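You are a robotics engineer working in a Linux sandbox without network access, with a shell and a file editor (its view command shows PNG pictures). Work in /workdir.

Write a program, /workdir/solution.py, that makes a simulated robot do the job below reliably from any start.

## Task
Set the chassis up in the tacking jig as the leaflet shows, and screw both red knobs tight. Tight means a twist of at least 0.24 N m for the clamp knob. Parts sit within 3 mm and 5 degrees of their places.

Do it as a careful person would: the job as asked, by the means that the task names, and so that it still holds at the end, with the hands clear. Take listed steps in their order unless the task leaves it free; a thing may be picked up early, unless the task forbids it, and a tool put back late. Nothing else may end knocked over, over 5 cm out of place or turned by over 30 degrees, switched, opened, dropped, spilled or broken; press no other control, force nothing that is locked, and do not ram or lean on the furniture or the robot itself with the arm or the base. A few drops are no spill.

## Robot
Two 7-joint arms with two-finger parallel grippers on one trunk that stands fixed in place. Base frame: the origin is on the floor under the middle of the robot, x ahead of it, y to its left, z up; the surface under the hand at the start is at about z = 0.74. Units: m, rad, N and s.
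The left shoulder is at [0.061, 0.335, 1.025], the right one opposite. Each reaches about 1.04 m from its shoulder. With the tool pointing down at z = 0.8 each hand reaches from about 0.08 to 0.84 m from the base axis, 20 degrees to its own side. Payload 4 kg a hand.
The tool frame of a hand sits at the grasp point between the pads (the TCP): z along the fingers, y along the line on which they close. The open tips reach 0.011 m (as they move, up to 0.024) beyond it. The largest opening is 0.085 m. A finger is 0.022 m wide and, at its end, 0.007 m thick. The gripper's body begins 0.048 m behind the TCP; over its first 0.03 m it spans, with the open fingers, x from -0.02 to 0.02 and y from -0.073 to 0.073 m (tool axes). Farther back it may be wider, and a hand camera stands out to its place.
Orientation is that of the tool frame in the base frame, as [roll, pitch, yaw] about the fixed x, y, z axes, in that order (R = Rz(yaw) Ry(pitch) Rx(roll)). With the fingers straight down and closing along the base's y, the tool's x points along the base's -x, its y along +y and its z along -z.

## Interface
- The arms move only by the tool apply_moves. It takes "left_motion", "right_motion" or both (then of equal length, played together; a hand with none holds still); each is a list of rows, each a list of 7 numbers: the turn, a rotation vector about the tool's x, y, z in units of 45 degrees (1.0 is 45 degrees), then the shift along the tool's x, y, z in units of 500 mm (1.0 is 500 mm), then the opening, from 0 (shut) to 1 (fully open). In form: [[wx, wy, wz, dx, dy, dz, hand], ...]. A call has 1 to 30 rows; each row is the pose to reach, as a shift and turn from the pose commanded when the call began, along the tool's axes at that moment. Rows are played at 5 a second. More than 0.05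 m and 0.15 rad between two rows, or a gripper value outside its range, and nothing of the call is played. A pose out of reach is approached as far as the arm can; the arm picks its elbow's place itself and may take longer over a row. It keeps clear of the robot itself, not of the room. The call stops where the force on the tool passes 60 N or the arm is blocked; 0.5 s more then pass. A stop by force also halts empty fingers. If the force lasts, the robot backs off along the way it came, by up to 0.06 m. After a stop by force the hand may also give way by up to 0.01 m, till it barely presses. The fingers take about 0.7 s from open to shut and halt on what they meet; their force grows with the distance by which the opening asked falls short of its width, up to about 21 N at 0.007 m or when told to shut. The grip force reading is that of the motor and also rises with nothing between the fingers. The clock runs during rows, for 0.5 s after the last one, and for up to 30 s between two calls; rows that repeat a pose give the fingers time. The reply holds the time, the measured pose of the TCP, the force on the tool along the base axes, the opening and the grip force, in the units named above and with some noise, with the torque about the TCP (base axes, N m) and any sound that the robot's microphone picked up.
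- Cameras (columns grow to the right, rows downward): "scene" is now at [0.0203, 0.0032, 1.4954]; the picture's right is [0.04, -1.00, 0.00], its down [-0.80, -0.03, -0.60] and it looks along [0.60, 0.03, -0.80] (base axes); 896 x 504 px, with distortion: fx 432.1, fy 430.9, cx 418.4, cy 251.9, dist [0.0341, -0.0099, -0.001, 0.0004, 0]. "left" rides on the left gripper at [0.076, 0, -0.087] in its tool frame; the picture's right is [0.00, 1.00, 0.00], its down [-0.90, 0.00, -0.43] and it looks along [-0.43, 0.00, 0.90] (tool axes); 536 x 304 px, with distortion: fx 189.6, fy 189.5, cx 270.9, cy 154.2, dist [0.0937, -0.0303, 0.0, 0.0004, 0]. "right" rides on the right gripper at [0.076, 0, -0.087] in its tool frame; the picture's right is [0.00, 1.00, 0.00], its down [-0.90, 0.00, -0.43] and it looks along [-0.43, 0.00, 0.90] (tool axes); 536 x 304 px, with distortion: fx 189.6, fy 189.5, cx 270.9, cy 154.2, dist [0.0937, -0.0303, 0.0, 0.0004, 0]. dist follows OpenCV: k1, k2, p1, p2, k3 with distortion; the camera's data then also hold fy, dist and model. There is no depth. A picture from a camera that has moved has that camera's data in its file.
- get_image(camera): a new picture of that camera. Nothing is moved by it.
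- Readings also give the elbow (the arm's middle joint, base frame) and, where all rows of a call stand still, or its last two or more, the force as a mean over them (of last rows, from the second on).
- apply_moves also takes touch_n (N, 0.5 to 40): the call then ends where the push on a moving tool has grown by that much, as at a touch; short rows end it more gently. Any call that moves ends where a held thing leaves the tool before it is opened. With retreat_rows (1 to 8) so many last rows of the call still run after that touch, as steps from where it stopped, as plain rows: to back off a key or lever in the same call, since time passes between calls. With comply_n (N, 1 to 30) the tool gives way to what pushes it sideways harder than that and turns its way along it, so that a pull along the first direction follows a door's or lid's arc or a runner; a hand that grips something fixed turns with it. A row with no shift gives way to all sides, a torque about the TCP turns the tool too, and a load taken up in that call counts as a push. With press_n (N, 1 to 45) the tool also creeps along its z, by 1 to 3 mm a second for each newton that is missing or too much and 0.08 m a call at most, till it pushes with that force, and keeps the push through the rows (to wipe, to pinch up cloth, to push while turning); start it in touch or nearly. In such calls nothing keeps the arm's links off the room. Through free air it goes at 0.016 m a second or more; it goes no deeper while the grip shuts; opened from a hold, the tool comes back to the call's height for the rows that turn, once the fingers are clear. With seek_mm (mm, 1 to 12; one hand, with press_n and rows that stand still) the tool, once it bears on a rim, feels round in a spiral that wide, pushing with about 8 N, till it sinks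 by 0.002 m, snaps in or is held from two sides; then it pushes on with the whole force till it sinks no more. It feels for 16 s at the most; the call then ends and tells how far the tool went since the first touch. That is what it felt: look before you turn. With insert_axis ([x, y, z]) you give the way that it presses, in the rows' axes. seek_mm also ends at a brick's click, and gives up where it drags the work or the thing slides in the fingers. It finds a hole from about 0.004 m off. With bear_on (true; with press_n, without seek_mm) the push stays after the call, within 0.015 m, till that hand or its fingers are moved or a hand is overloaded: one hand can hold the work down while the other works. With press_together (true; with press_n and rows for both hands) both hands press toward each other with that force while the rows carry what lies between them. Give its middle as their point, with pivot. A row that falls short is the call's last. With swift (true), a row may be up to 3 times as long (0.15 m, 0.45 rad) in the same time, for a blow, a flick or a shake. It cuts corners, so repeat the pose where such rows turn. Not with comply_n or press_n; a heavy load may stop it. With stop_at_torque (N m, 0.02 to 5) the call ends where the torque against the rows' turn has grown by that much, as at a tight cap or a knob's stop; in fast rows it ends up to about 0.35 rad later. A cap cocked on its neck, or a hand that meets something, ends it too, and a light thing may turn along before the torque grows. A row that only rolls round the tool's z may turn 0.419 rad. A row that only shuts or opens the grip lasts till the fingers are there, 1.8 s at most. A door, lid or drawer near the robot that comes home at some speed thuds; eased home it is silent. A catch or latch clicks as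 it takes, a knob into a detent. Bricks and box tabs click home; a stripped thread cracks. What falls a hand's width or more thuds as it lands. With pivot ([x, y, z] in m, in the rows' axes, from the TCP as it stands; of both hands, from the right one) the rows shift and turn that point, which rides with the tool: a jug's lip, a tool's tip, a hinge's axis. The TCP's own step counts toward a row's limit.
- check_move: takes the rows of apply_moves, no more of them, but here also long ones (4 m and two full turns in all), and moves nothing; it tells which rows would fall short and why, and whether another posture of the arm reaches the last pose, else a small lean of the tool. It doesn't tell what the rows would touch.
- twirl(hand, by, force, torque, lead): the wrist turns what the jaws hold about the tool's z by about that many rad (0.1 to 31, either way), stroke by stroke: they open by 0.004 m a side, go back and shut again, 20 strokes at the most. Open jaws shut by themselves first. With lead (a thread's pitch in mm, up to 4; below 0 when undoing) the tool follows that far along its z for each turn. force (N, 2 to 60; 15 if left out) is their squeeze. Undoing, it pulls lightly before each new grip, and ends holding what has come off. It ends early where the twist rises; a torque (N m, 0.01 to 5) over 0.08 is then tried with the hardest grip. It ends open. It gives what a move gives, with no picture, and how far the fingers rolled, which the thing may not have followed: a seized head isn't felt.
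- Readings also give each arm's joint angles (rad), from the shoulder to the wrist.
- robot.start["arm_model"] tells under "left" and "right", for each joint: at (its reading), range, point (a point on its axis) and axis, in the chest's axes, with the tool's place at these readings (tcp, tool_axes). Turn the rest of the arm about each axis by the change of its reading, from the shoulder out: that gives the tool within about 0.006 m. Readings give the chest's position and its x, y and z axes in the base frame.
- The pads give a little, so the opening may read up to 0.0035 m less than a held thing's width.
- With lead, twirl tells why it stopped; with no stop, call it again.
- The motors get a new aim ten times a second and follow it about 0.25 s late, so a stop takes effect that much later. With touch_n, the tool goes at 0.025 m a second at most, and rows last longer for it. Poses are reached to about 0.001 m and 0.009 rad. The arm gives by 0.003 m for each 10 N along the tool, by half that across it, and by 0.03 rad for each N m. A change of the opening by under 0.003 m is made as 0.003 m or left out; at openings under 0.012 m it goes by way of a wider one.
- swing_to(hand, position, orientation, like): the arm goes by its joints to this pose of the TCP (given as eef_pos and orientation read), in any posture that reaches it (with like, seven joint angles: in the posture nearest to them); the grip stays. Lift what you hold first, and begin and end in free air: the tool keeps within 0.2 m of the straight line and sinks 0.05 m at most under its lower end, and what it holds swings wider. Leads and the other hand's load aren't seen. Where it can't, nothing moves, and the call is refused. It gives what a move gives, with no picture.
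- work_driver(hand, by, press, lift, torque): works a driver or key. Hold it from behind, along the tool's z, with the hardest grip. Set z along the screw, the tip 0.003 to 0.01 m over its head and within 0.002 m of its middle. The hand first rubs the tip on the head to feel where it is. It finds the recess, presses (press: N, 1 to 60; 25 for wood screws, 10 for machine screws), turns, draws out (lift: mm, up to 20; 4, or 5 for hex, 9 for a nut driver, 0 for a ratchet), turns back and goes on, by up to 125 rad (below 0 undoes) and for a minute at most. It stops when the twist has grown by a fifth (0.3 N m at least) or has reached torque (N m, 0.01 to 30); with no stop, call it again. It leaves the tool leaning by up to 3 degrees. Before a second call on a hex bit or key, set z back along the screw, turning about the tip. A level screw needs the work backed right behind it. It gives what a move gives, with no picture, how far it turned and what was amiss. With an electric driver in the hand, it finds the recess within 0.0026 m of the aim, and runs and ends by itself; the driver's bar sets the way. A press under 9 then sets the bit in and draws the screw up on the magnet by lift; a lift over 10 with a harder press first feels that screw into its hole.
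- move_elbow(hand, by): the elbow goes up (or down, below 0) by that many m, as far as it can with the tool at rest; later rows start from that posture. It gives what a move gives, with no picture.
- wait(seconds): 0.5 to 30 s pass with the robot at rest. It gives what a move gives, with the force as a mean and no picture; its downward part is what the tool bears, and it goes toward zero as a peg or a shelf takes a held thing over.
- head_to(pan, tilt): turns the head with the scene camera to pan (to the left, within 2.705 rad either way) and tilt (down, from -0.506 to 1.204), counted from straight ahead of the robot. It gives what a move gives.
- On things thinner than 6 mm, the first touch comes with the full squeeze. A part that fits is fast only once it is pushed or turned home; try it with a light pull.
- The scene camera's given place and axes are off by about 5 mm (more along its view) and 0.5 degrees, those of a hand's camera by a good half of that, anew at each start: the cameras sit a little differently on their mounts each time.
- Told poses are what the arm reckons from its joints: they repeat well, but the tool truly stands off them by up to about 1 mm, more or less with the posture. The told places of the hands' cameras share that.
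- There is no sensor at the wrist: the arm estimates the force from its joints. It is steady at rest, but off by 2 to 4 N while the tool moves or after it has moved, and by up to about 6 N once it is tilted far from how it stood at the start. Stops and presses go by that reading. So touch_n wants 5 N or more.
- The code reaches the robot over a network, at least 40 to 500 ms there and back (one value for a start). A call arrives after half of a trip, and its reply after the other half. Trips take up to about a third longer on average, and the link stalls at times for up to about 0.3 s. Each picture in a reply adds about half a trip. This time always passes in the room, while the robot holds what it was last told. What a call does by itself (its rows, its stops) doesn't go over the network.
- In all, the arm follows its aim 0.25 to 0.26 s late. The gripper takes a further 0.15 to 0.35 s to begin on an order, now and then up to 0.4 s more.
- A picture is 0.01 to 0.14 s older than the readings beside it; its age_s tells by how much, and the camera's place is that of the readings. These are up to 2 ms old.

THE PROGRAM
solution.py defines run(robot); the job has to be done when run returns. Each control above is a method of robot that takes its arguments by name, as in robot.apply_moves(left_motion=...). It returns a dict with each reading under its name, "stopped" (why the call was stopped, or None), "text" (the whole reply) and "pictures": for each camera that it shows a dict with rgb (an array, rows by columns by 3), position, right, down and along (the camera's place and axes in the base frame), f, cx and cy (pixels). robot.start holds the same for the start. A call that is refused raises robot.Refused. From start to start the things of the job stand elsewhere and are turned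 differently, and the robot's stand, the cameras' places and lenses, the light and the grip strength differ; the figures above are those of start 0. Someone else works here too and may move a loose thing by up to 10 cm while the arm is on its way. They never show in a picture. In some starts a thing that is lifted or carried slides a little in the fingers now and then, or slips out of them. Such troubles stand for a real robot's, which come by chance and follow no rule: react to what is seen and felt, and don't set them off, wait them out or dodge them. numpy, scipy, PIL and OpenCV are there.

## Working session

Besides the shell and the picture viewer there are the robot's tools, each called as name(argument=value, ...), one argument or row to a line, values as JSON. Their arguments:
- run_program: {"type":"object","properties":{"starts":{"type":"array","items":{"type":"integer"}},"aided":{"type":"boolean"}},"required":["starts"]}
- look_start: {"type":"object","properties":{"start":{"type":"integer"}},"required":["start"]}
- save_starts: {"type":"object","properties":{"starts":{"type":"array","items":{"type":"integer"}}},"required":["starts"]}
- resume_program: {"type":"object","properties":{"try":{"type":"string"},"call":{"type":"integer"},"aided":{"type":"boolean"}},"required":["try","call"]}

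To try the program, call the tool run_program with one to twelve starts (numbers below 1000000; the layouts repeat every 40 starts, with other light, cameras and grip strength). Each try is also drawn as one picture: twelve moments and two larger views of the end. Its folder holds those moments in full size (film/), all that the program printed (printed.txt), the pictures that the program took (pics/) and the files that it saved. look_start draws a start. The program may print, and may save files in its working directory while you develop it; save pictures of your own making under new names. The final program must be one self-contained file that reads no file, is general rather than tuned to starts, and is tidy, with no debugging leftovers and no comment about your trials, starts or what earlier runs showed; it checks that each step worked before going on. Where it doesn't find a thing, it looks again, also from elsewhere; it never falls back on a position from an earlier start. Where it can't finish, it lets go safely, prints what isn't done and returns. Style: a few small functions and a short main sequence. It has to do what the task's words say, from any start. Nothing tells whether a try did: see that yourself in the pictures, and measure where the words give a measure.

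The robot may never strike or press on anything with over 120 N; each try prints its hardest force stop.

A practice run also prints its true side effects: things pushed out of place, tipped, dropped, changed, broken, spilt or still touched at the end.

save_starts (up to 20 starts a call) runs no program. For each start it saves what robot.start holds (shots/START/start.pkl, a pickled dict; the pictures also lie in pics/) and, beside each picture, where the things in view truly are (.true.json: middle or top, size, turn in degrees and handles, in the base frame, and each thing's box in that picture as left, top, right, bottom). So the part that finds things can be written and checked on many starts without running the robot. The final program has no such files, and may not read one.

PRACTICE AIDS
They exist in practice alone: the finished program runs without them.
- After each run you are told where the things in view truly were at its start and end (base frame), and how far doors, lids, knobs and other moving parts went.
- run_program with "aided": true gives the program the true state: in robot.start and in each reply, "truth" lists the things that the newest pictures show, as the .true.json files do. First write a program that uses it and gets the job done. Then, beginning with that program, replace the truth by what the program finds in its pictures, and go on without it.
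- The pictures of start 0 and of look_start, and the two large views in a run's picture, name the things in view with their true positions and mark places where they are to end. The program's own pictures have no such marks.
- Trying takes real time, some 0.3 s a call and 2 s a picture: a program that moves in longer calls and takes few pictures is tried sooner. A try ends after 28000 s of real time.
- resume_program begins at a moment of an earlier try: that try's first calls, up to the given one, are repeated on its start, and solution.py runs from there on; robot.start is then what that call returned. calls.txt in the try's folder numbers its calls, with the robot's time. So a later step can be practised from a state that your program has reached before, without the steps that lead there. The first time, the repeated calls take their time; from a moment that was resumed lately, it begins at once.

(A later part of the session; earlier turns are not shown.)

```bash
cd /workdir/dev; cat p4_find.py p5_plan.py
```

```text
# ---------------------------------------------------------------- finding the things

def calibrate(views, jig):
    """Fits the mount that these views of one camera share, together with the jig's pose."""
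    mount = views[0].mount

    def placed(x, view):
        mount[:] = x[4:]
        return shifted(jig, x[:3]) @ flat(0, 0, 0, x[3])

    x, share = fit(views, lambda x, view: visible_edges('jig', placed(x, view), view), placed, np.zeros(10),
                   np.array([8 * MM, 8 * MM, 0.3 * MM, 2 * DEG] + [3 * MM] * 3 + [0.4 * DEG] * 3), (9, 7, 5, 3, 2, 2, 2))
    return placed(x, None), share


MATERIAL = {'bar': 'copper', 'strap': 'blue', 'knob': 'red', 'boss': 'brass', 'post': 'black', 'pin': 'steel', 'washer': 'steel'}
# The tilts about its x axis at which a thing can rest on a level floor, in degrees.
RESTS = {'bar': (0, 90), 'strap': (0, 90), 'knob': (0, 47, 90, 180), 'boss': (0, 90), 'post': (0, 90), 'pin': (0, 90, 102),
         'washer': (0,), 'channel': (0,), **dict.fromkeys(PLATES, (90,))}
LEAST_LIKENESS = {'bar': 0.58, 'strap': 0.58, 'knob': 0.55, 'boss': 0.42, 'post': 0.33, 'pin': 0.4, 'washer': 0.4, 'channel': 0.5,
                  **dict.fromkeys(PLATES, 0.55)}
TABLE = 0.74


class Thing:
    """A thing on the bench; it is askew if it does not simply rest on a level floor or stand in its slot."""

    def __init__(self, kind, T, askew=False):
        self.kind, self.T, self.askew, self.placed, self.searches = kind, T, askew, False, 0

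    @property
    def middle(self):
        return apply(self.T, SHAPES[self.kind].middle)

    @property
    def cloud(self):
        return apply(self.T, SHAPES[self.kind].cloud)

    @property
    def on_side(self):
        return self.kind in ('bar', 'strap') + PLATES and bool(abs(self.T[2, 1]) > 0.72)

    @property
    def on_head(self):
        return self.kind in PLATES and not self.on_side and bool(self.T[2, 2] < 0)


def cells(points, size):
    return (points[..., :2] - BENCH[0, 0]) / size


def height_map(things):
    """The height of the topmost thing over each square millimetre of the bench."""
    heights = np.full(np.multiply(BENCH.shape[:2], round(CELL / MM)), TABLE, np.float32)
    skins = [apply(thing.T, skin) for thing in things for skin in SHAPES[thing.kind].skins]
    for skin in sorted(skins, key=lambda points: points[:, 2].max()):
        hull = cv2.convexHull((cells(skin, MM)[:, ::-1] * 16).round().astype(np.int32))
        cv2.fillConvexPoly(heights, hull, float(skin[:, 2].max()), shift=4)
    return heights


def widened(heights, margin):
    return cv2.dilate(heights, cv2.getStructuringElement(cv2.MORPH_ELLIPSE, (2 * round(margin / MM) + 1,) * 2))


def height_at(heights, points):
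    index = np.clip(cells(points, MM).round().astype(int), 0, np.subtract(heights.shape, 1))
    return heights[index[..., 0], index[..., 1]]


def colour_maps(views, z, screens=()):
    """How much the level z looks like each material, averaged over the views that the screens leave free."""
    total, count, points = dict.fromkeys(views[0].colours, 0), 0.2, level(z)
    for view in views:
        uv = view.project(points)
        weight = sample(view.clear, uv) * np.minimum(0.36 / np.linalg.norm(points - view.eye, axis=2), 1) ** 3
        for screen in screens:
            corners = apply(screen.T, SHAPES[screen.kind].cloud) - view.eye
            shadow = view.eye + corners * np.clip((z - view.eye[2]) / np.minimum(corners[:, 2:], -1e-3), 1, 10)
            cv2.fillConvexPoly(weight, cv2.convexHull(cells(shadow, CELL)[:, ::-1].round().astype(np.int32)), 0)
        total = {name: total[name] + weight * sample(view.colours[name], uv) for name in total}
        count = count + weight
    return {name: total[name] / count for name in total}


def likely_spots(kind, maps, allowed, count):
    """The allowed places where the material of this kind is densest, or stands out most from what is around."""
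    blur = max(0.3 * SHAPES[kind].radius, 4 * MM) / CELL
    near_by, around = (np.array([cv2.GaussianBlur(colours[MATERIAL[kind]], (0, 0), b) for colours in maps]) for b in (blur, 4 * blur))
    spots = []
    for density in (near_by.max(0), (near_by - 0.8 * around).max(0)):
        peaks = allowed & (density == cv2.dilate(density, np.ones((9, 9)))) & (density > 0.04)
        spots += [spot for spot in BENCH[peaks][np.argsort(-density[peaks])[:count]]
                  if all(np.linalg.norm(spot - other) > 0.007 for other in spots)]
    return spots


def headings(kind, tilt, step):
    """The yaws in which a thing looks different when it is tilted by that much about its x axis."""
    if kind in ROUND and abs(np.sin(tilt)) < 0.1:
        return [0]
    either_way = kind in ('bar', 'boss', 'channel') and abs(np.sin(2 * tilt)) < 0.1
    return np.arange(0, 180 if either_way else 360, step) * DEG


def resting(kind, R, spot, floor=TABLE):
    """The pose with the axes R in which a thing rests on a level floor with its middle over the spot."""
    shape = SHAPES[kind]
    return pose(np.append(spot, floor - (shape.cloud @ R[2]).min()) - R @ shape.middle * (1, 1, 0), R)


def likeness(kind, T, views, others, shifts=np.zeros((1, 3))):
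    """How well edges and colour in the views agree with a thing at T plus each of the shifts."""
    total, count = np.zeros(len(shifts)), 10.0
    for view in views:
        edges = carried(T, visible_edges(kind, T, view, others))
        if len(edges) < 4:
            continue
        uv = view.project(edges[:, :3])
        along = unit(view.project(edges[:, :3] + 1e-4 * edges[:, 3:6]) - uv) @ (1, 1j)
        moved = (view.project(edges[:, :3].mean(0) + shifts) - view.project(edges[:, :3].mean(0)))[:, None]
        sharp = -(sample(view.directions, uv + moved) @ (1, 1j) * along.conj() ** 2).real
        inside = view.project(edges[:, :3] + 2.5 * MM * edges[:, 6:9] * np.where(edges[:, 9:] < 0, 1, -1))
        total += (0.7 * sharp + 0.3 * sample(view.colours[MATERIAL.get(kind, 'grey')], inside + moved)).sum(1)
        count += len(edges)
    return total / count


def best_views(views, point, count):
    return sorted((view for view in views if view.shows(point)[0]), key=lambda view: np.linalg.norm(view.eye - point))[:count]


def near(things, point, distance):
    return [thing for thing in things if np.linalg.norm((thing.middle - point)[:2]) < distance + SHAPES[thing.kind].radius]


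def apart(kind, A, B):
    """The farthest that any point of a thing moves between two poses."""
    return np.linalg.norm(apply(A, SHAPES[kind].cloud) - apply(B, SHAPES[kind].cloud), axis=1).max()


def on_uneven_ground(cloud, heights):
    return np.ptp(height_at(heights, cloud + np.array([(0, 0, 0), X, -X, Y, -Y])[:, None] * 3 * MM)) > 2.5 * MM


def propped(kind, T, heights):
    """Whether a thing at T touches the ground, and the ground is uneven enough to keep it tilted."""
    cloud = apply(T, SHAPES[kind].cloud)
    return (cloud[:, 2] - height_at(heights, cloud)).min() < 2.5 * MM and on_uneven_ground(cloud, heights)


def settle(kind, T, views, others, heights):
    """Fits a thing as resting level, or as clearly tilted where that agrees better with the views; gives pose and share."""
    T, share = fit_pose(kind, T, views, (3, 3, 0.3, 0, 0, 8), (3, 2, 2), others)
    tilted, better = fit_pose(kind, T, views, (3, 3, 3, 10, 10, 8), (4, 3, 2, 2), others)
    distinct = better > share + 0.1 and len(views) > 1 and apart(kind, T, tilted) > 2.5 * MM
    return (tilted, better - 0.1) if distinct and propped(kind, tilted, heights) else (T, share)


def times_missed(part, misses):
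    return sum(miss.kind == part.kind and np.linalg.norm(miss.middle - part.middle) < 0.01 and
               abs(tilt_of(miss.T) - tilt_of(part.T)) < 25 * DEG for miss in misses)


def doubt(part, misses):
    """What speaks against a find: few parts are overturned, and a hand may have missed one that seemed to lie just so."""
    return 0.03 * (part.T[2, 2] < 0.8) + 0.1 * min(times_missed(part, misses), 2)


def lattice(hx, hy, step):
    return np.stack(np.meshgrid(np.arange(-hx, hx + 1e-6, step), np.arange(-hy, hy + 1e-6, step), 0), -1).reshape(-1, 3)


def recognise(kind, spot, views, things, heights, misses):
    """The best pose for a thing of this kind close to the spot, with its likeness."""
    grid = lattice(0.5 * SHAPES[kind].radius + 8 * MM, 12 * MM, 1.5 * MM)
    floors = np.unique(height_at(heights, np.append(spot, 0) + grid).round(3))[:3]
    point = np.append(spot, floors[0] + 8 * MM)
    views, others = best_views(views, point, 5), near(things, point, 0.05)
    fits = []
    for tilt in np.array(RESTS[kind]) * DEG:
        found = []
        for yaw in headings(kind, tilt, 15 if kind in ROUND else 6):
            T = resting(kind, turn(yaw * Z) @ turn(tilt * X), spot, floors[0])
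            shifts = np.array([apply(flat(0, 0, floor - floors[0], yaw), grid) for floor in floors])
            scores = likeness(kind, T, views, [], np.vstack(shifts)).reshape(len(floors), -1)
            found += [(score.max(), shifted(T, shift[score.argmax()])) for score, shift in zip(scores, shifts)]
        for _, T in sorted(found, key=lambda f: -f[0])[:2]:
            T, share = settle(kind, T, views, others, heights)
            score = likeness(kind, T, views, others)[0]
            fits.append((score + 0.25 * share - doubt(Thing(kind, T), misses), score, T))
    return max(fits, key=lambda f: f[0])[1:]


def leaning_poses(kind, spots, heights):
    """Axes in which a thing can come to rest on the ground, each with the places of its middle, over the spots, where it can."""
    shape = SHAPES[kind]
    points = (shape.cloud - shape.middle)[::len(shape.cloud) // 200 + 1]
    rolls = np.arange(-7.5, 61 if kind == 'channel' else 188, 7.5) * DEG
    pitches = np.array([0] if kind in ROUND else [-44, -32, -22, -14, -7, 0, 7, 14, 22, 32, 44]) * DEG
    ground, stride = widened(heights, MM).ravel(), np.array([heights.shape[1], 1])
    centres = cells(spots, MM).round().astype(int) @ stride
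    for yaw in headings(kind, 90 * DEG, 15 if kind in ROUND else 5):
        axes = np.array([[turn(yaw * Z) @ turn(pitch * Y) @ turn(roll * X) for pitch in pitches] for roll in rolls])
        turned_points = (points @ np.swapaxes(axes, -1, -2)).astype(np.float32)
        offsets = (turned_points[..., :2] / MM).round().astype(int) @ stride
        z = np.array([(ground.take(centre + offsets, mode='clip') - turned_points[..., 2]).max(-1) for centre in centres])
        stable = z < minimum_filter(z, (1, 3, 3)) + 0.2 * MM
        stable[:, [0, -1]] = False
        for roll, pitch in np.argwhere(stable.any(0)):
            yield axes[roll, pitch], np.c_[spots[:, :2], z[:, roll, pitch]][stable[:, roll, pitch]]


def rough_likeness(kind, R, middles, views):
    """Like likeness, for a thing with the axes R at many places, and without regard to what hides it."""
    shape, total, count = SHAPES[kind], np.zeros(len(middles)), 10
    for view in views:
        edges = shape.edges(shape.middle + (view.eye - middles.mean(0)) @ R)
        if len(edges) < 4:
            continue
        edges = carried(pose(-R @ shape.middle, R), edges[::len(edges) // 40 + 1])
        uv = view.project(middles[:, None] + edges[:, :3])
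        along = unit(view.project(middles[:, None] + edges[:, :3] + 1e-4 * edges[:, 3:6]) - uv) @ (1, 1j)
        sharp = -(sample(view.directions, uv) @ (1, 1j) * along.conj() ** 2).real
        colour = sample(view.colours[MATERIAL.get(kind, 'grey')], view.project(0.3 * middles[:, None] + 0.7 * (middles[:, None] + edges[:, :3])))
        total, count = total + ((0.7 * sharp + 0.3 * colour) * sample(view.clear, uv)).sum(1), count + len(edges)
    return total / count


def refit(kind, T, views, others):
    """Fits a thing that may lie any way; gives its likeness, to which hidden edges add little, and its pose."""
    T = fit_pose(kind, T, views, (3, 3, 3, 5, 5, 4), (5, 4, 3, 2, 2), others)[0]
    seen, whole = (sum(len(visible_edges(kind, T, view, hiding)) for view in views) for hiding in (others, ()))
    return 0.3 + (likeness(kind, T, views, others)[0] - 0.3) * seen / (whole + 20), T


def recognise_askew(kind, point, views, things, guesses):
    """Like recognise, but farther around the point, and for a thing that may lean on others or lie as guessed."""
    others, shifts, found = near(things, point, 0.16), lattice(4 * MM, 4 * MM, 4 * MM), []
    twins = [other.middle for other in others if other.kind == kind]
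    for R, middles in leaning_poses(kind, point + lattice(0.072, 0.072, 0.012), height_map(things)):
        middles = (middles[:, None] + shifts).reshape(-1, 3)
        scores = rough_likeness(kind, R, middles, views) - sum(np.linalg.norm(middles - twin, axis=1) < 0.015 for twin in twins)
        found.append((scores.max(), pose(middles[scores.argmax()] - R @ SHAPES[kind].middle, R)))
    STATE['found'] = sorted(found, key=lambda f: -f[0])  #DBG
    guesses = guesses + [T for _, T in sorted(found, key=lambda f: -f[0])[:40]]
    for _ in range(3):
        score, T = max((refit(kind, T, views, others) for T in guesses), key=lambda f: f[0])
        guesses = [turned(T, 5 * DEG * axis, Thing(kind, T).middle) for axis in (0 * Z, X, -X, Y, -Y, Z, -Z)]
        guesses += [T @ pose(by * MM * axis) for axis in (X, Z) for by in (-10, -5, 5, 10)]
    return score, T


# ---------------------------------------------------------------- planning grips

# Width between the pads, the plane midway between them, and the patch that they can touch: half length, foot, top (mm).
GRIPS = {'bar': (16, 0, 54, 0, 12), 'strap': (25, 0, 40, 0, 10), 'channel': (2, 49, 19, 14, 40),
         'wall': (2, 0, 47, 0, 38), 'divider': (2, 0, 47, 0, 38), 'spine': (2, 0, 70, 0, 38),
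         'pin': (16, 0, 0, 12, 20), 'boss': (16, 0, 0, 0, 16), 'post': (18, 0, 0, 12, 60),
         'washer': (23, 0, 0, 0, 4), 'knob': (32, 0, 0, 8, 20)}
SIDE_GRIPS = {'bar': (12, -6, 54, -8, 8), 'strap': (10, -5, 40, -12.5, 12.5), **dict.fromkeys(PLATES, (38, -19, 47, -1, 1))}
MOVABLE = ('bar', 'strap', 'pin', 'boss', 'post', 'knob', 'channel')
Plan = collections.namedtuple('Plan', 'arm start width opening cost pick place', defaults=[None])


@functools.cache
def symmetries(kind):
    """The turns that leave a part looking the same."""
    yaws = range(0, 360, 15) if kind in ROUND else [0] if kind == 'strap' else [0, 180]
    turns = [flat(0, 0, 0, yaw * DEG) for yaw in yaws]
    if kind in ('bar', 'strap', 'boss', 'washer'):
        turns += [T @ pose(Z * SHAPES[kind].height, turn(np.pi * X)) for T in turns]
    return np.array(turns)


def grip_sizes(kind, on_side):
    return np.array((SIDE_GRIPS if on_side else GRIPS)[kind]) * MM


def edge_pinches():
    """Holds of a flat plate by its long edges, with the corners of the pads, since their flat ends would ride over it."""
    poses = [pose((s * x, -0.019, MM), tool_axes(side, s * 35 * DEG * Y)) @ pose((-s * np.cos(side) * 0.011, 0, -tip_length(0.038)))
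             for x in (0.007, 0.042) for s in (-1, 1) for side in (0, np.pi)]
    return pose(R=turn(-90 * DEG * X)) @ poses, np.repeat([0, 1.5], 4)


def end_pinches():
    """Holds of a lying boss by its flat ends."""
    poses = [pose((x * MM, 0, tip_length(0.016) - 5 * MM), tool_axes(side)) for x in (0, -5, 5) for side in (0, np.pi)]
    return pose(0.008 * Z, turn(90 * DEG * X)) @ poses, np.array([1, 1, 2, 2, 2, 2])


@functools.cache
def grips(kind, on_side, on_head):
    """Tool poses in the part's frame that hold it, each with a cost for a small or lopsided hold."""
    if on_side and kind in PLATES:
        return edge_pinches()
    width, plane, half, foot, top = grip_sizes(kind, on_side)
    upright = pose(Z * top, turn(np.pi * X)) if on_head else pose(R=turn(-90 * DEG * on_side * X))
    patch = np.stack(np.meshgrid(np.arange(-half, half + 1e-6, 2 * MM), plane, np.arange(foot + MM / 2, top, MM)), -1).reshape(-1, 3)
    ample = (10 if half else 1) * min(top - foot, 0.024) / MM
    steps = int((half + 0.01) / (4 * MM))
    tips = np.stack(np.meshgrid(np.arange(-steps, steps + 1) * 4 * MM, plane,
                                np.arange(max(foot - 0.0045, top - 0.028), top + 0.008, (1 if top - foot < 0.02 else 3) * MM)), -1).reshape(-1, 3)
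    poses, costs = map(list, end_pinches() if kind == 'boss' else ((), ()))
    most, balance = 180 if kind == 'knob' else 135 if kind in ROUND else 60, 0.011 if kind in PLATES else 0.04
    for side in [0] if kind in ROUND else [0, np.pi]:
        for pitch in [-4, 4, *np.arange(-most, most + 1, 7.5)]:
            R = tool_axes(side, Y * pitch * DEG)
            on_pad = (patch - tips[:, None]) @ R
            touched = (abs(on_pad[..., 0]) < 0.01) & (abs(on_pad[..., 2] + 0.019) < 0.0181)
            count = touched.sum(1) + 1e-6
            lopsided, off_pad = (touched * patch[:, 0]).sum(1) / count, (touched * on_pad[..., 0]).sum(1) / count
            cost = 2 * np.maximum(1 - count / ample, 0) ** 2 + (lopsided / balance) ** 2 + 0.4 * (off_pad / 0.008) ** 2 + 2 * (top - tips[:, 2])
            good = count > 0.24 * ample
            poses += [pose(tip - R[:, 2] * tip_length(width), R) for tip in tips[good]]
            costs += list(cost[good])
    return upright @ np.array(poses), np.array(costs)


class Room:
    """Tells where a hand has room to come down on a part; the tighter the margins, the higher the cost."""

    def __init__(self, others, part, other_hand=None):
        self.other_hand = None if other_hand is None else KDTree(other_hand)
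        around, with_part = height_map(others), height_map(others + [part])
        self.maps = [(widened(around, pads * MM), widened(with_part, rest * MM), cost)
                     for pads, rest, cost in ((1, 1, 4), (2, 5, 0.7), (4, 9, 0))]

    def tips_free(self, poses, width):
        tips = np.array([[x, y * (width / 2 + 3 * MM), tip_length(width)] for x in (-0.011, 0.011) for y in (-1, 1)])
        return above(self.maps[0][0], poses, tips, 0.9 * MM)

    def cost(self, poses, width, opening):
        pads, rest = gripper(round(opening / MM))
        pads = pads.cloud + Z * (tip_length(width) - tip_length(opening))
        costs, free = np.full(len(poses), np.inf), np.ones(len(poses), bool)
        if self.other_hand is not None:
            hands = [apply(T, np.vstack([pads, rest.cloud])) for T in poses]
            free = np.array([np.isinf(self.other_hand.query(hand, distance_upper_bound=0.009)[0]).all() for hand in hands])
        for for_pads, for_rest, cost in self.maps:
            free[free] = above(for_pads, poses[free], pads, 0.9 * MM) & above(for_rest, poses[free], rest.cloud, 4 * MM)
            costs[free] = cost
        return costs


def above(heights, poses, cloud, gap):
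    points = cloud @ np.swapaxes(poses[..., :3, :3], -1, -2) + poses[..., None, :3, 3]
    return (points[..., 2] > height_at(heights, points) + gap).all(-1)


def strain(arm, poses, easy_lean, rise):
    """A cost for leaning, rolling and stretching at tool poses; infinite where they or the way up are out of reach."""
    lean, camera_low = np.arccos(np.clip(-poses[..., 2, 2], -1, 1)), np.maximum(-poses[..., 2, 0], 0)
    reach, _, roll = arm.posture(poses)
    raised = poses.copy()
    raised[..., 2, 3] += rise
    cost = (lean / easy_lean) ** 2 + camera_low ** 2 + 0.04 * roll ** 2 + 0.3 * ramp(reach, 0.70, REACH)
    return np.where(arm.reaches(poses) & arm.reaches(raised) & (lean < 61 * DEG), cost, np.inf)


def swings(part):
    """The pose of a part, then poses into which closing fingers swing it; each with the width to span and a cost."""
    width, _, _, foot, top = grip_sizes(part.kind, part.on_side)
    yield part.T, width, 0
    if part.kind == 'spine' and not part.askew:
        for roll in (2, -2, 4, -4, 6, -6):
            yield part.T @ pose(R=turn(roll * DEG * X)), width + 0.004, (roll / 5) ** 2
    elif part.kind in ('bar', 'strap') or (part.kind in ('pin', 'post') and abs(part.T[2, 2]) < 0.5):
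        pivot = apply(part.T, Z * (foot + top) / 2) if part.kind in ROUND else part.middle
        for yaw in np.array([15, -15, 30, -30, 45, -45]) * DEG:
            yield turned(part.T, yaw * Z, pivot), (width + 0.026 * abs(np.sin(yaw))) / np.cos(yaw), 2 + 4 * yaw ** 2


def reach_costs(arm, tools, room, width, easy_lean, rise):
    free, costs = tools[..., 2, 2] < -0.48, np.full(tools.shape[:2], np.inf)
    free[free] = room.tips_free(tools[free], width)
    costs[free] = strain(arm, tools[free], easy_lean, rise)
    return costs


def cheapest_grip(costs, ends, width, opening, limit):
    """The grip under the cost limit that leaves the hand room at both ends, as (cost, pick, place), or None."""
    bound, best = costs + sum(strains.min(1) for _, _, strains in ends), None
    for k in np.argsort(bound)[:3000]:
        if bound[k] >= limit - 0.02:
            break
        total, chosen = costs[k], []
        for tools, room, strains in ends:
            usable = np.isfinite(strains[k])
            options = strains[k][usable] + room.cost(tools[k][usable], width, opening)
            total += options.min()
            chosen.append(tools[k][usable][options.argmin()])
            if total >= limit:
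                break
        else:
            limit, best = total, (total, *chosen)
    return best


def release_height(kind, entry):
    """How far above its target a part leaves the fingers, or a knob meets its stud."""
    return entry if kind == 'knob' and entry else 0.003 if kind in ('boss', 'washer') else 0


def plan_transfer(arms, part, others, target=None, entry=None, other_hand=None):
    """The easiest way for an arm to take the part, and to set it at the target if there is one; None if there is no way.

    A seat in the jig has an entry height, a place on the table has none.
    """
    kind, width, floor = part.kind, grip_sizes(part.kind, part.on_side)[0], height_map(others)
    poses, costs = grips(kind, part.on_side, part.on_head)
    if kind == 'knob' and entry:
        on_axis = abs(poses[:, 0, 3] + (poses[:, 2, 3] - 0.014) * poses[:, 0, 2]) < MM
        costs = np.where(on_axis & (poses[:, 2, 2] < -np.cos(8 * DEG)), costs + (poses[:, 0, 2] / 0.07) ** 2, np.inf)
    at_target = {arm: [] for arm in arms}
    if target is not None:
        easy_lean, way_in = (30 * DEG, entry - release_height(kind, entry) + 0.006) if entry else (45 * DEG, 0.02)
        target = shifted(target, Z * release_height(kind, entry))
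        places, room = target @ symmetries(kind) @ poses[:, None], Room(others, Thing(kind, target))
        at_target = {arm: [(places, room, reach_costs(arm, places, room, width, easy_lean, way_in))] for arm in arms}
    best, room = None, Room(others, part, other_hand)
    for start, span, extra in swings(part):
        if extra >= 2 and kind not in ROUND:
            costs = np.where(abs(poses[:, 0, 3] + tip_length(width) * poses[:, 0, 2]) < 0.013, costs, np.inf)
        if (best and extra >= best.cost) or (extra >= 2 and not above(floor, start, SHAPES[kind].cloud, -3 * MM)):
            continue
        picks = start @ symmetries(kind) @ poses[:, None]
        for arm in arms:
            ends = [(picks, room, reach_costs(arm, picks, room, width, 45 * DEG, 0.025))] + at_target[arm]
            for opening, tight in ((max(span + 0.011, 0.014), 0), (max(span + 0.006, 0.012), 0.5)):
                found = cheapest_grip(costs + extra + tight, ends, width, opening, best.cost if best else np.inf)
                if found:
                    best = Plan(arm, start, width, opening, *found)
    return best


def cost_of(plan):
    return plan.cost if plan else 99
```

```bash
cd /workdir/dev; cat p6_move.py p7_survey.py
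```

```text
# ---------------------------------------------------------------- getting about

class Cell:
    """The robot and what it knows of the bench."""

    def __init__(self, robot):
        self.robot, self.arms = robot, [Arm(robot, 'left'), Arm(robot, 'right')]
        self.things, self.jig, self.misses, self.traces = [], None, [], []
        self.sweeps, self.rack_pulled = 0, False

    def other(self, arm):
        return self.arms[arm is self.arms[0]]

    def besides(self, part):
        return [thing for thing in self.things if thing is not part]

    def every(self, *kinds):
        return [thing for thing in self.things if thing.kind in kinds]

    def loose(self, *kinds):
        return [thing for thing in self.every(*kinds or GRIPS) if not thing.placed]

    def missing(self, kind):
        return (1 if kind in ('channel', 'spine') else 2) - len(self.every(kind))


def bulk(arm):
    """Points on the hand and its load, in the tool frame."""
    clouds = [shape.cloud for gap in {arm.gap, max(arm.gap, arm.opening)} for shape in gripper(round(gap / MM))]
    return np.vstack(clouds + ([apply(arm.hold, SHAPES[arm.load.kind].cloud)] if arm.load else []))


def route(cell, arm, T):
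    """Rows that go up, across and down to T, no higher than the things on the bench require."""
    heights, cloud = widened(height_map(cell.besides(arm.load)), 0.011), bulk(arm)
    if np.linalg.norm((T - arm.aim)[:2, 3]) > 0.15:
        heights = np.maximum(heights, TABLE + 0.065)
    clearance = 0.022 if arm.load else 0.012  # a load may slide down in the fingers
    for z in np.arange(max(arm.aim[2, 3], T[2, 3]), 1.2, 0.012):
        A, B = (arm.drawn_in(shifted(P, Z * (z - P[2, 3]))) for P in (arm.aim, T))
        out = ((A + B)[:3, 3] / 2 - arm.shoulder) * (1, 1, 0)
        ways = [arm.between(A, B)]
        for P in (A, B):
            via = pose(arm.shoulder * (1, 1, 0) + 0.52 * unit(out) + z * Z, tool_axes(heading_and_lean(P[:3, :3])[0]))
            ways.append(arm.between(A, via) + arm.between(via, B))
        lead = min(0.13, arm.elbow_lead(A), arm.elbow_lead(B)) - 0.015
        for way in ways[:1 if np.linalg.norm(A - B) < 0.2 and z < 1.0 else 3]:
            poses = np.array([A] + way)
            if (arm.reaches(poses[1:], 12 * DEG).all() and arm.elbow_lead(poses).min() > lead and
                    above(heights, poses, cloud, clearance).all()):
                return arm.between(arm.aim, A, 0.025) + [A] + way + [B] + arm.between(B, T, 0.025)
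    raise Trouble('no free way for the arm')


def travel(cell, arm, T):
    """Takes an arm to T with the other one out of its way; a wrist that has turned over is first set right at the side."""
    if not cell.other(arm).parked:
        park(cell, cell.other(arm))
    for last_try in (False, True):
        if arm.joints[5] < 0:
            park(cell, arm)
        arm.parked = False
        try:
            return drive(arm, route(cell, arm, T))
        except Trouble as trouble:
            if last_try or trouble.part or arm.joints[5] >= 0:
                raise


def drive(arm, path):
    """Plays a path, lets the arm settle, and makes sure that it has arrived."""
    def miss():
        return np.linalg.norm((arm.T - path[-1])[:3, 3])

    stopped = arm.play(path + path[-1:] * 2)
    if not stopped and miss() > 0.002:
        log('redrive', arm.side, (arm.T - path[-1])[:3, 3] * 1000, arm.joints)  #DBG
        arm.aim = arm.T
        stopped = arm.move(path[-1], 0.01)
    arm.aim = halfway(arm.aim, arm.T)  # rows count from the commanded pose, which the readings tell only roughly
    if stopped or miss() > 0.006:
        log('drive', arm.side, arm.T[:3, 3] * 1000, path[-1][:3, 3] * 1000, arm.joints, stopped, said(arm))  #DBG
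        raise Trouble(f'the {arm.side} arm did not get through: {stopped or "out of reach"}')


def park(cell, arm):
    """Takes an arm to the side, and back into an easy posture if it has drifted out of it."""
    stopped = arm.play(route(cell, arm, arm.home))
    if stopped:
        raise Trouble(f'the {arm.side} arm did not get to the side: {stopped}')
    if abs(arm.joints - EASY_POSTURE).max() > 0.7:
        log('swing', arm.side, arm.joints)  #DBG
        arm.swing_home()
    arm.parked = True


def facing_axes(arm, point):
    """Tool axes with which the arm looks at a point with ease."""
    out = (point - arm.shoulder) * (1, 1, 0)
    lean = np.clip((np.linalg.norm(out) - 0.62) / WRIST_TO_TCP, 0.2, 0.8)
    return tool_axes(np.arctan2(out[1], out[0]), lean * np.cross(unit(out), Z))


def nearer_arm(cell, point):
    return min(cell.arms, key=lambda arm: np.linalg.norm(point - arm.shoulder))


def close_views(cell, arm, point, R, distance=0.075):
    """Two views of a point with the tool axes R: one from aside, and then one along the fingers."""
    heights, cloud, views = widened(height_map(cell.besides(arm.load)), 0.008), bulk(arm), []
    for offsets in ([(-0.04, 0.055, -0.02), (-0.04, -0.055, -0.02), (0, 0.055, -0.03), (0, -0.055, -0.03)], [(0, 0, 0)]):
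        options = [arm.drawn_in(pose(point + R @ (offset - Z * (distance + more)) + Z * more, R))
                   for more in np.arange(0, 0.16, 0.01) for offset in offsets]
        T = next((T for T in options if arm.reaches(T, 8 * DEG) and above(heights, T, cloud, 0.008)), None)
        if T is not None:
            travel(cell, arm, T)
            views.append(arm.look())
    return views


# ---------------------------------------------------------------- surveying

IN_RACK = [('wall', flat(-0.02, 0.057, 0.008)), ('wall', flat(-0.02, 0.019, 0.008)), ('divider', flat(-0.02, -0.019, 0.008)),
           ('divider', flat(-0.02, -0.057, 0.008)), ('spine', flat(0.064, 0, 0.008, np.pi / 2))]
ON_BLOCK = np.array([(0.026, -0.025, 0), (0.078, -0.025, 0)])


def find_jig(cell):
    """Finds the jig in the first pictures, and sets each hand's camera right by it."""
    pictures = cell.robot.start['pictures']
    views = [View(pictures['scene'])] + [View(pictures[arm.side], tool=arm.T) for arm in cell.arms]
    for arm in cell.arms:
        park(cell, arm)
    views.append(View(cell.robot.get_image(camera='scene')['pictures']['scene']))
    rough = search_bench(SHAPES['jig'].marks, views, TABLE + 0.02, range(-120, -59, 2))[1]
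    found = []
    for arm in cell.arms:
        views = []
        for heading, ahead, aside in ((95, 15, 0), (50, 20, 20), (-10, 20, 0), (-60, 10, -15), (-115, 20, 0)):
            out = unit((rough[:3, 3] - arm.shoulder) * (1, 1, 0))
            R = tool_axes(arm.sign * heading * DEG, (ahead * np.cross(out, Z) + aside * arm.sign * out) * DEG)
            T = pose(rough[:3, 3] - 0.17 * R[:, 2], R)
            travel(cell, arm, arm.drawn_in(shifted(T, Z * max(0.91 - T[2, 3], 0))))
            views.append(arm.look())
        T, share = calibrate(views, search_bench(SHAPES['jig'].marks, views, TABLE + 0.02, range(-120, -59, 2))[1])
        log('cal', arm.side, T[:3, 3] * 1000, yaw_of(T) / DEG, share, arm.mount * 1000)  #DBG
        if share < 0.6:
            raise Trouble('the jig was not found')
        found.append(T)
    cell.jig = halfway(*found)
    cell.things.append(Thing('jig', cell.jig))


def sweep(cell):
    """Views of the whole bench from both hands, high enough to clear anything on it, and each time from other places."""
    views, rows = [], ((-0.22, 12), (-0.09, 18), (0.03, 25), (0.14, 38))
    shift = np.array([(0, 0, 0), (0.06, -0.05, 0), (-0.06, -0.02, 0)][cell.sweeps % 3])
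    cell.sweeps += 1
    for arm, columns in zip(cell.arms, ((-0.08, -0.32), (0.18, 0.42))):
        arm.opening = WIDE
        for right, order in zip(columns, (1, -1)):
            for ahead, lean in rows[::order]:
                T = pose(apply(cell.jig, shift + (right, ahead, 0.17)), tool_axes(0, -Y * lean * DEG))
                travel(cell, arm, arm.drawn_in(T))
                views.append(arm.look())
    return views


def find_large(cell, kind, views, yaws, allowed, extra=()):
    if cell.every(kind):
        return
    score, T = search_bench(np.vstack([SHAPES[kind].marks, *extra]), views, TABLE, yaws, allowed)
    if kind in ('rack', 'block', 'channel'):
        T = fit_pose(kind, T, best_views(views, T[:3, 3], 5), (4, 4, 0, 0, 0, 2))[0]
    log('large', kind, round(score, 2), T[:2, 3], round(yaw_of(T) / DEG))  #DBG
    if score - doubt(Thing(kind, T), cell.misses) > {'leaflet': 0.15, 'bin': 0.15, 'channel': 0.42}.get(kind, 0.33):
        cell.things.append(Thing(kind, T))


def is_new(cell, part):
    return all(np.linalg.norm(part.middle - other.middle) > 0.012 for other in cell.loose() + cell.every(part.kind))


def find_plates(cell, rack, views):
    slots = [Thing(kind, rack.T @ T) for kind, T in IN_RACK]
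    for kind in PLATES:
        cell.things = [thing for thing in cell.things if thing.askew or thing not in cell.loose(kind)]
        fits = [fit_pose(kind, slot.T, views, (2, 2, 0, 0, 0, 1), (3, 2, 2), [rack] + [other for other in slots if other is not slot])
                for slot in slots if slot.kind == kind]
        log('plate', kind, [round(float(f[1]), 2) for f in fits])  #DBG
        found = [Thing(kind, T) for T, share in sorted(fits, key=lambda f: -f[1]) if share - doubt(Thing(kind, T), cell.misses) > 0.57]
        cell.things += [plate for plate in found if is_new(cell, plate)][:cell.missing(kind)]


def credible(cell, kind, finds, heights):
    """The distinct, unburied parts among (likeness, pose) finds, as (trust, likeness, part), the most trusted first."""
    rated, kept = [], cell.every(*MATERIAL)
    for score, T in finds:
        part = Thing(kind, T)
        if score > 0.3 and np.mean(part.cloud[:, 2] > height_at(heights, part.cloud) - MM) > 0.4:
            rated.append((score - 2 * doubt(part, cell.misses), score, part))
    for trust, score, part in sorted(rated, key=lambda find: -find[0]):
        if all(np.linalg.norm(part.middle - other.middle) > (0.015 if other.kind == kind else 0.011) for other in kept):
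            kept.append(part)
            yield trust, score, part


def find_small(cell, kind, views, spots):
    """Adds the missing parts of a kind from among the spots; looks closely where the views leave doubt."""
    heights, missing = height_map(cell.things), cell.missing(kind)
    found = list(credible(cell, kind, [recognise(kind, spot, views, cell.things, heights, cell.misses) for spot in spots], heights))
    log('small', kind, *[f'{s:.2f} {p.middle} {tilt_of(p.T) / DEG:.0f};' for s, _, p in found[:3]])  #DBG
    trusts = [trust for trust, _, _ in found] + [0] * 3
    if trusts[missing - 1] < max(0.6, trusts[missing] + 0.12):
        finds = []
        for trust, score, part in found[:missing + 2]:
            if trust < 0.7:
                arm = nearer_arm(cell, part.middle)
                with contextlib.suppress(Trouble):
                    close = close_views(cell, arm, part.middle, facing_axes(arm, part.middle), 0.11)
                    score, part.T = recognise(kind, part.middle[:2], close, cell.things, heights, cell.misses)
            finds.append((score, part.T))
        found = list(credible(cell, kind, finds, heights))
        log('  close', kind, *[f'{s:.2f} {p.middle} {tilt_of(p.T) / DEG:.0f};' for s, _, p in found])  #DBG
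    cell.things += [part for _, score, part in found if score > LEAST_LIKENESS[kind]][:missing]
    cell.traces += [part for _, _, part in found[:missing] if part not in cell.things]


def search_around(cell, trace):
    """Searches closely where a part was last known or something like it shows, and each further time a little aside."""
    point = trace.middle + 0.07 * (trace.searches > 1) * turn(2.4 * trace.searches * Z)[0]
    heights, kind, arm, views = height_map(cell.things), trace.kind, nearer_arm(cell, point), []
    point[2], arm.opening, trace.searches = height_at(heights, point).clip(max=TABLE + 0.04), WIDE, trace.searches + 1
    for spin in (-40, 40):
        R = turn(spin * DEG * Z) @ facing_axes(arm, point)
        views += close_views(cell, arm, point - 0.03 * R[:, 0], R, 0.12)
    guesses = [shifted(seat, Z * entry * share) for seat_kind, seat, entry in open_seats(cell) for share in (0, 0.4, 0.8)
               if seat_kind == kind and np.linalg.norm((seat[:3, 3] - point)[:2]) < 0.1]
    score, T = recognise_askew(kind, point, views, cell.things, guesses)
    part = Thing(kind, T)
    part.askew = kind not in MATERIAL or on_uneven_ground(part.cloud, heights)
    log('ASKEW', part.kind, round(score, 2), part.middle * 1000, T[2, :3], part.askew, 'trace', point * 1000, true(part))  #DBG
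    views and [keep(view, part.kind, T, 'askew') for view in views[::3]]  #DBG
    edge_on = kind in PLATES and abs(T[2, 1]) < 0.5  # any straight edge looks much like that
    if is_new(cell, part) and score - doubt(part, cell.misses) > max(LEAST_LIKENESS[kind], 0.46) + 0.2 * edge_on / trace.searches:
        cell.things.append(part)


def find_again(cell, part):
    """Forgets where a part is and searches for it close by; tells whether it was found."""
    cell.things, cell.traces = cell.besides(part), [part] + cell.traces
    search_around(cell, part)
    return not cell.missing(part.kind)


def find_missing(cell, views):
    """Adds what the views show of the things that are not yet known."""
    right, ahead, _ = np.moveaxis(apply(inverse(cell.jig), level(TABLE)), -1, 0)
    bench = (abs(right - 0.03) < 0.62) & (-0.37 < ahead) & (ahead < 0.41)

    def bare(things, margin):
        return bench & (height_at(widened(height_map(things), margin), BENCH) < TABLE + MM)

    blue = cv2.GaussianBlur(colour_maps(views, TABLE + 0.04)['blue'], (0, 0), 12)
    plates = [carried(T, SHAPES[kind].marks[::3]) for kind, T in IN_RACK if not cell.every(kind)]
    find_large(cell, 'leaflet', views, range(-110, -69, 2), bench & (0.12 < ahead) & (ahead < 0.3))
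    find_large(cell, 'bin', views, range(-120, -59, 3), bench * ramp(blue, 0.2, 0.8))
    find_large(cell, 'rack', views, range(0, 360, 3), bare(cell.things, 0.03), plates)
    find_large(cell, 'block', views, range(0, 360, 3), bare(cell.things, 0.03))
    find_large(cell, 'channel', views, range(0, 180, 3), bare(cell.things, 0.03))
    for rack in cell.every('rack'):
        find_plates(cell, rack, best_views(views, rack.middle, 4))
    screens = cell.every('leaflet', 'bin')
    maps = [colour_maps(views, TABLE + z, screens) for z in (0.01, 0.028, 0.05)]
    for block in cell.every('block') if cell.missing('washer') else ():
        find_small(cell, 'washer', views, apply(block.T, ON_BLOCK)[:, :2])
    for kind in MATERIAL:
        if cell.missing(kind):
            find_small(cell, kind, views, likely_spots(kind, maps, bare(screens, 0.006), 10 if MATERIAL[kind] == 'steel' else 5))


def survey(cell):
    """Looks over the bench and finds anew everything that is neither in its place nor known to lie askew."""
    views = sweep(cell)
    cell.traces += cell.loose()
    cell.things = [thing for thing in cell.things if thing.placed or thing.askew or thing.kind == 'jig']
    find_missing(cell, views)
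    cell.traces = [trace for k, trace in enumerate(cell.traces) if cell.missing(trace.kind) and all(
        np.linalg.norm((trace.middle - other.middle)[:2]) > 0.02 for other in cell.things + cell.traces[:k] if other.kind == trace.kind)]
    for trace in cell.traces[:3]:
        if cell.missing(trace.kind):
            with contextlib.suppress(Trouble):
                search_around(cell, trace)
    if any(map(cell.missing, GRIPS)):
        find_missing(cell, views + sweep(cell))
```

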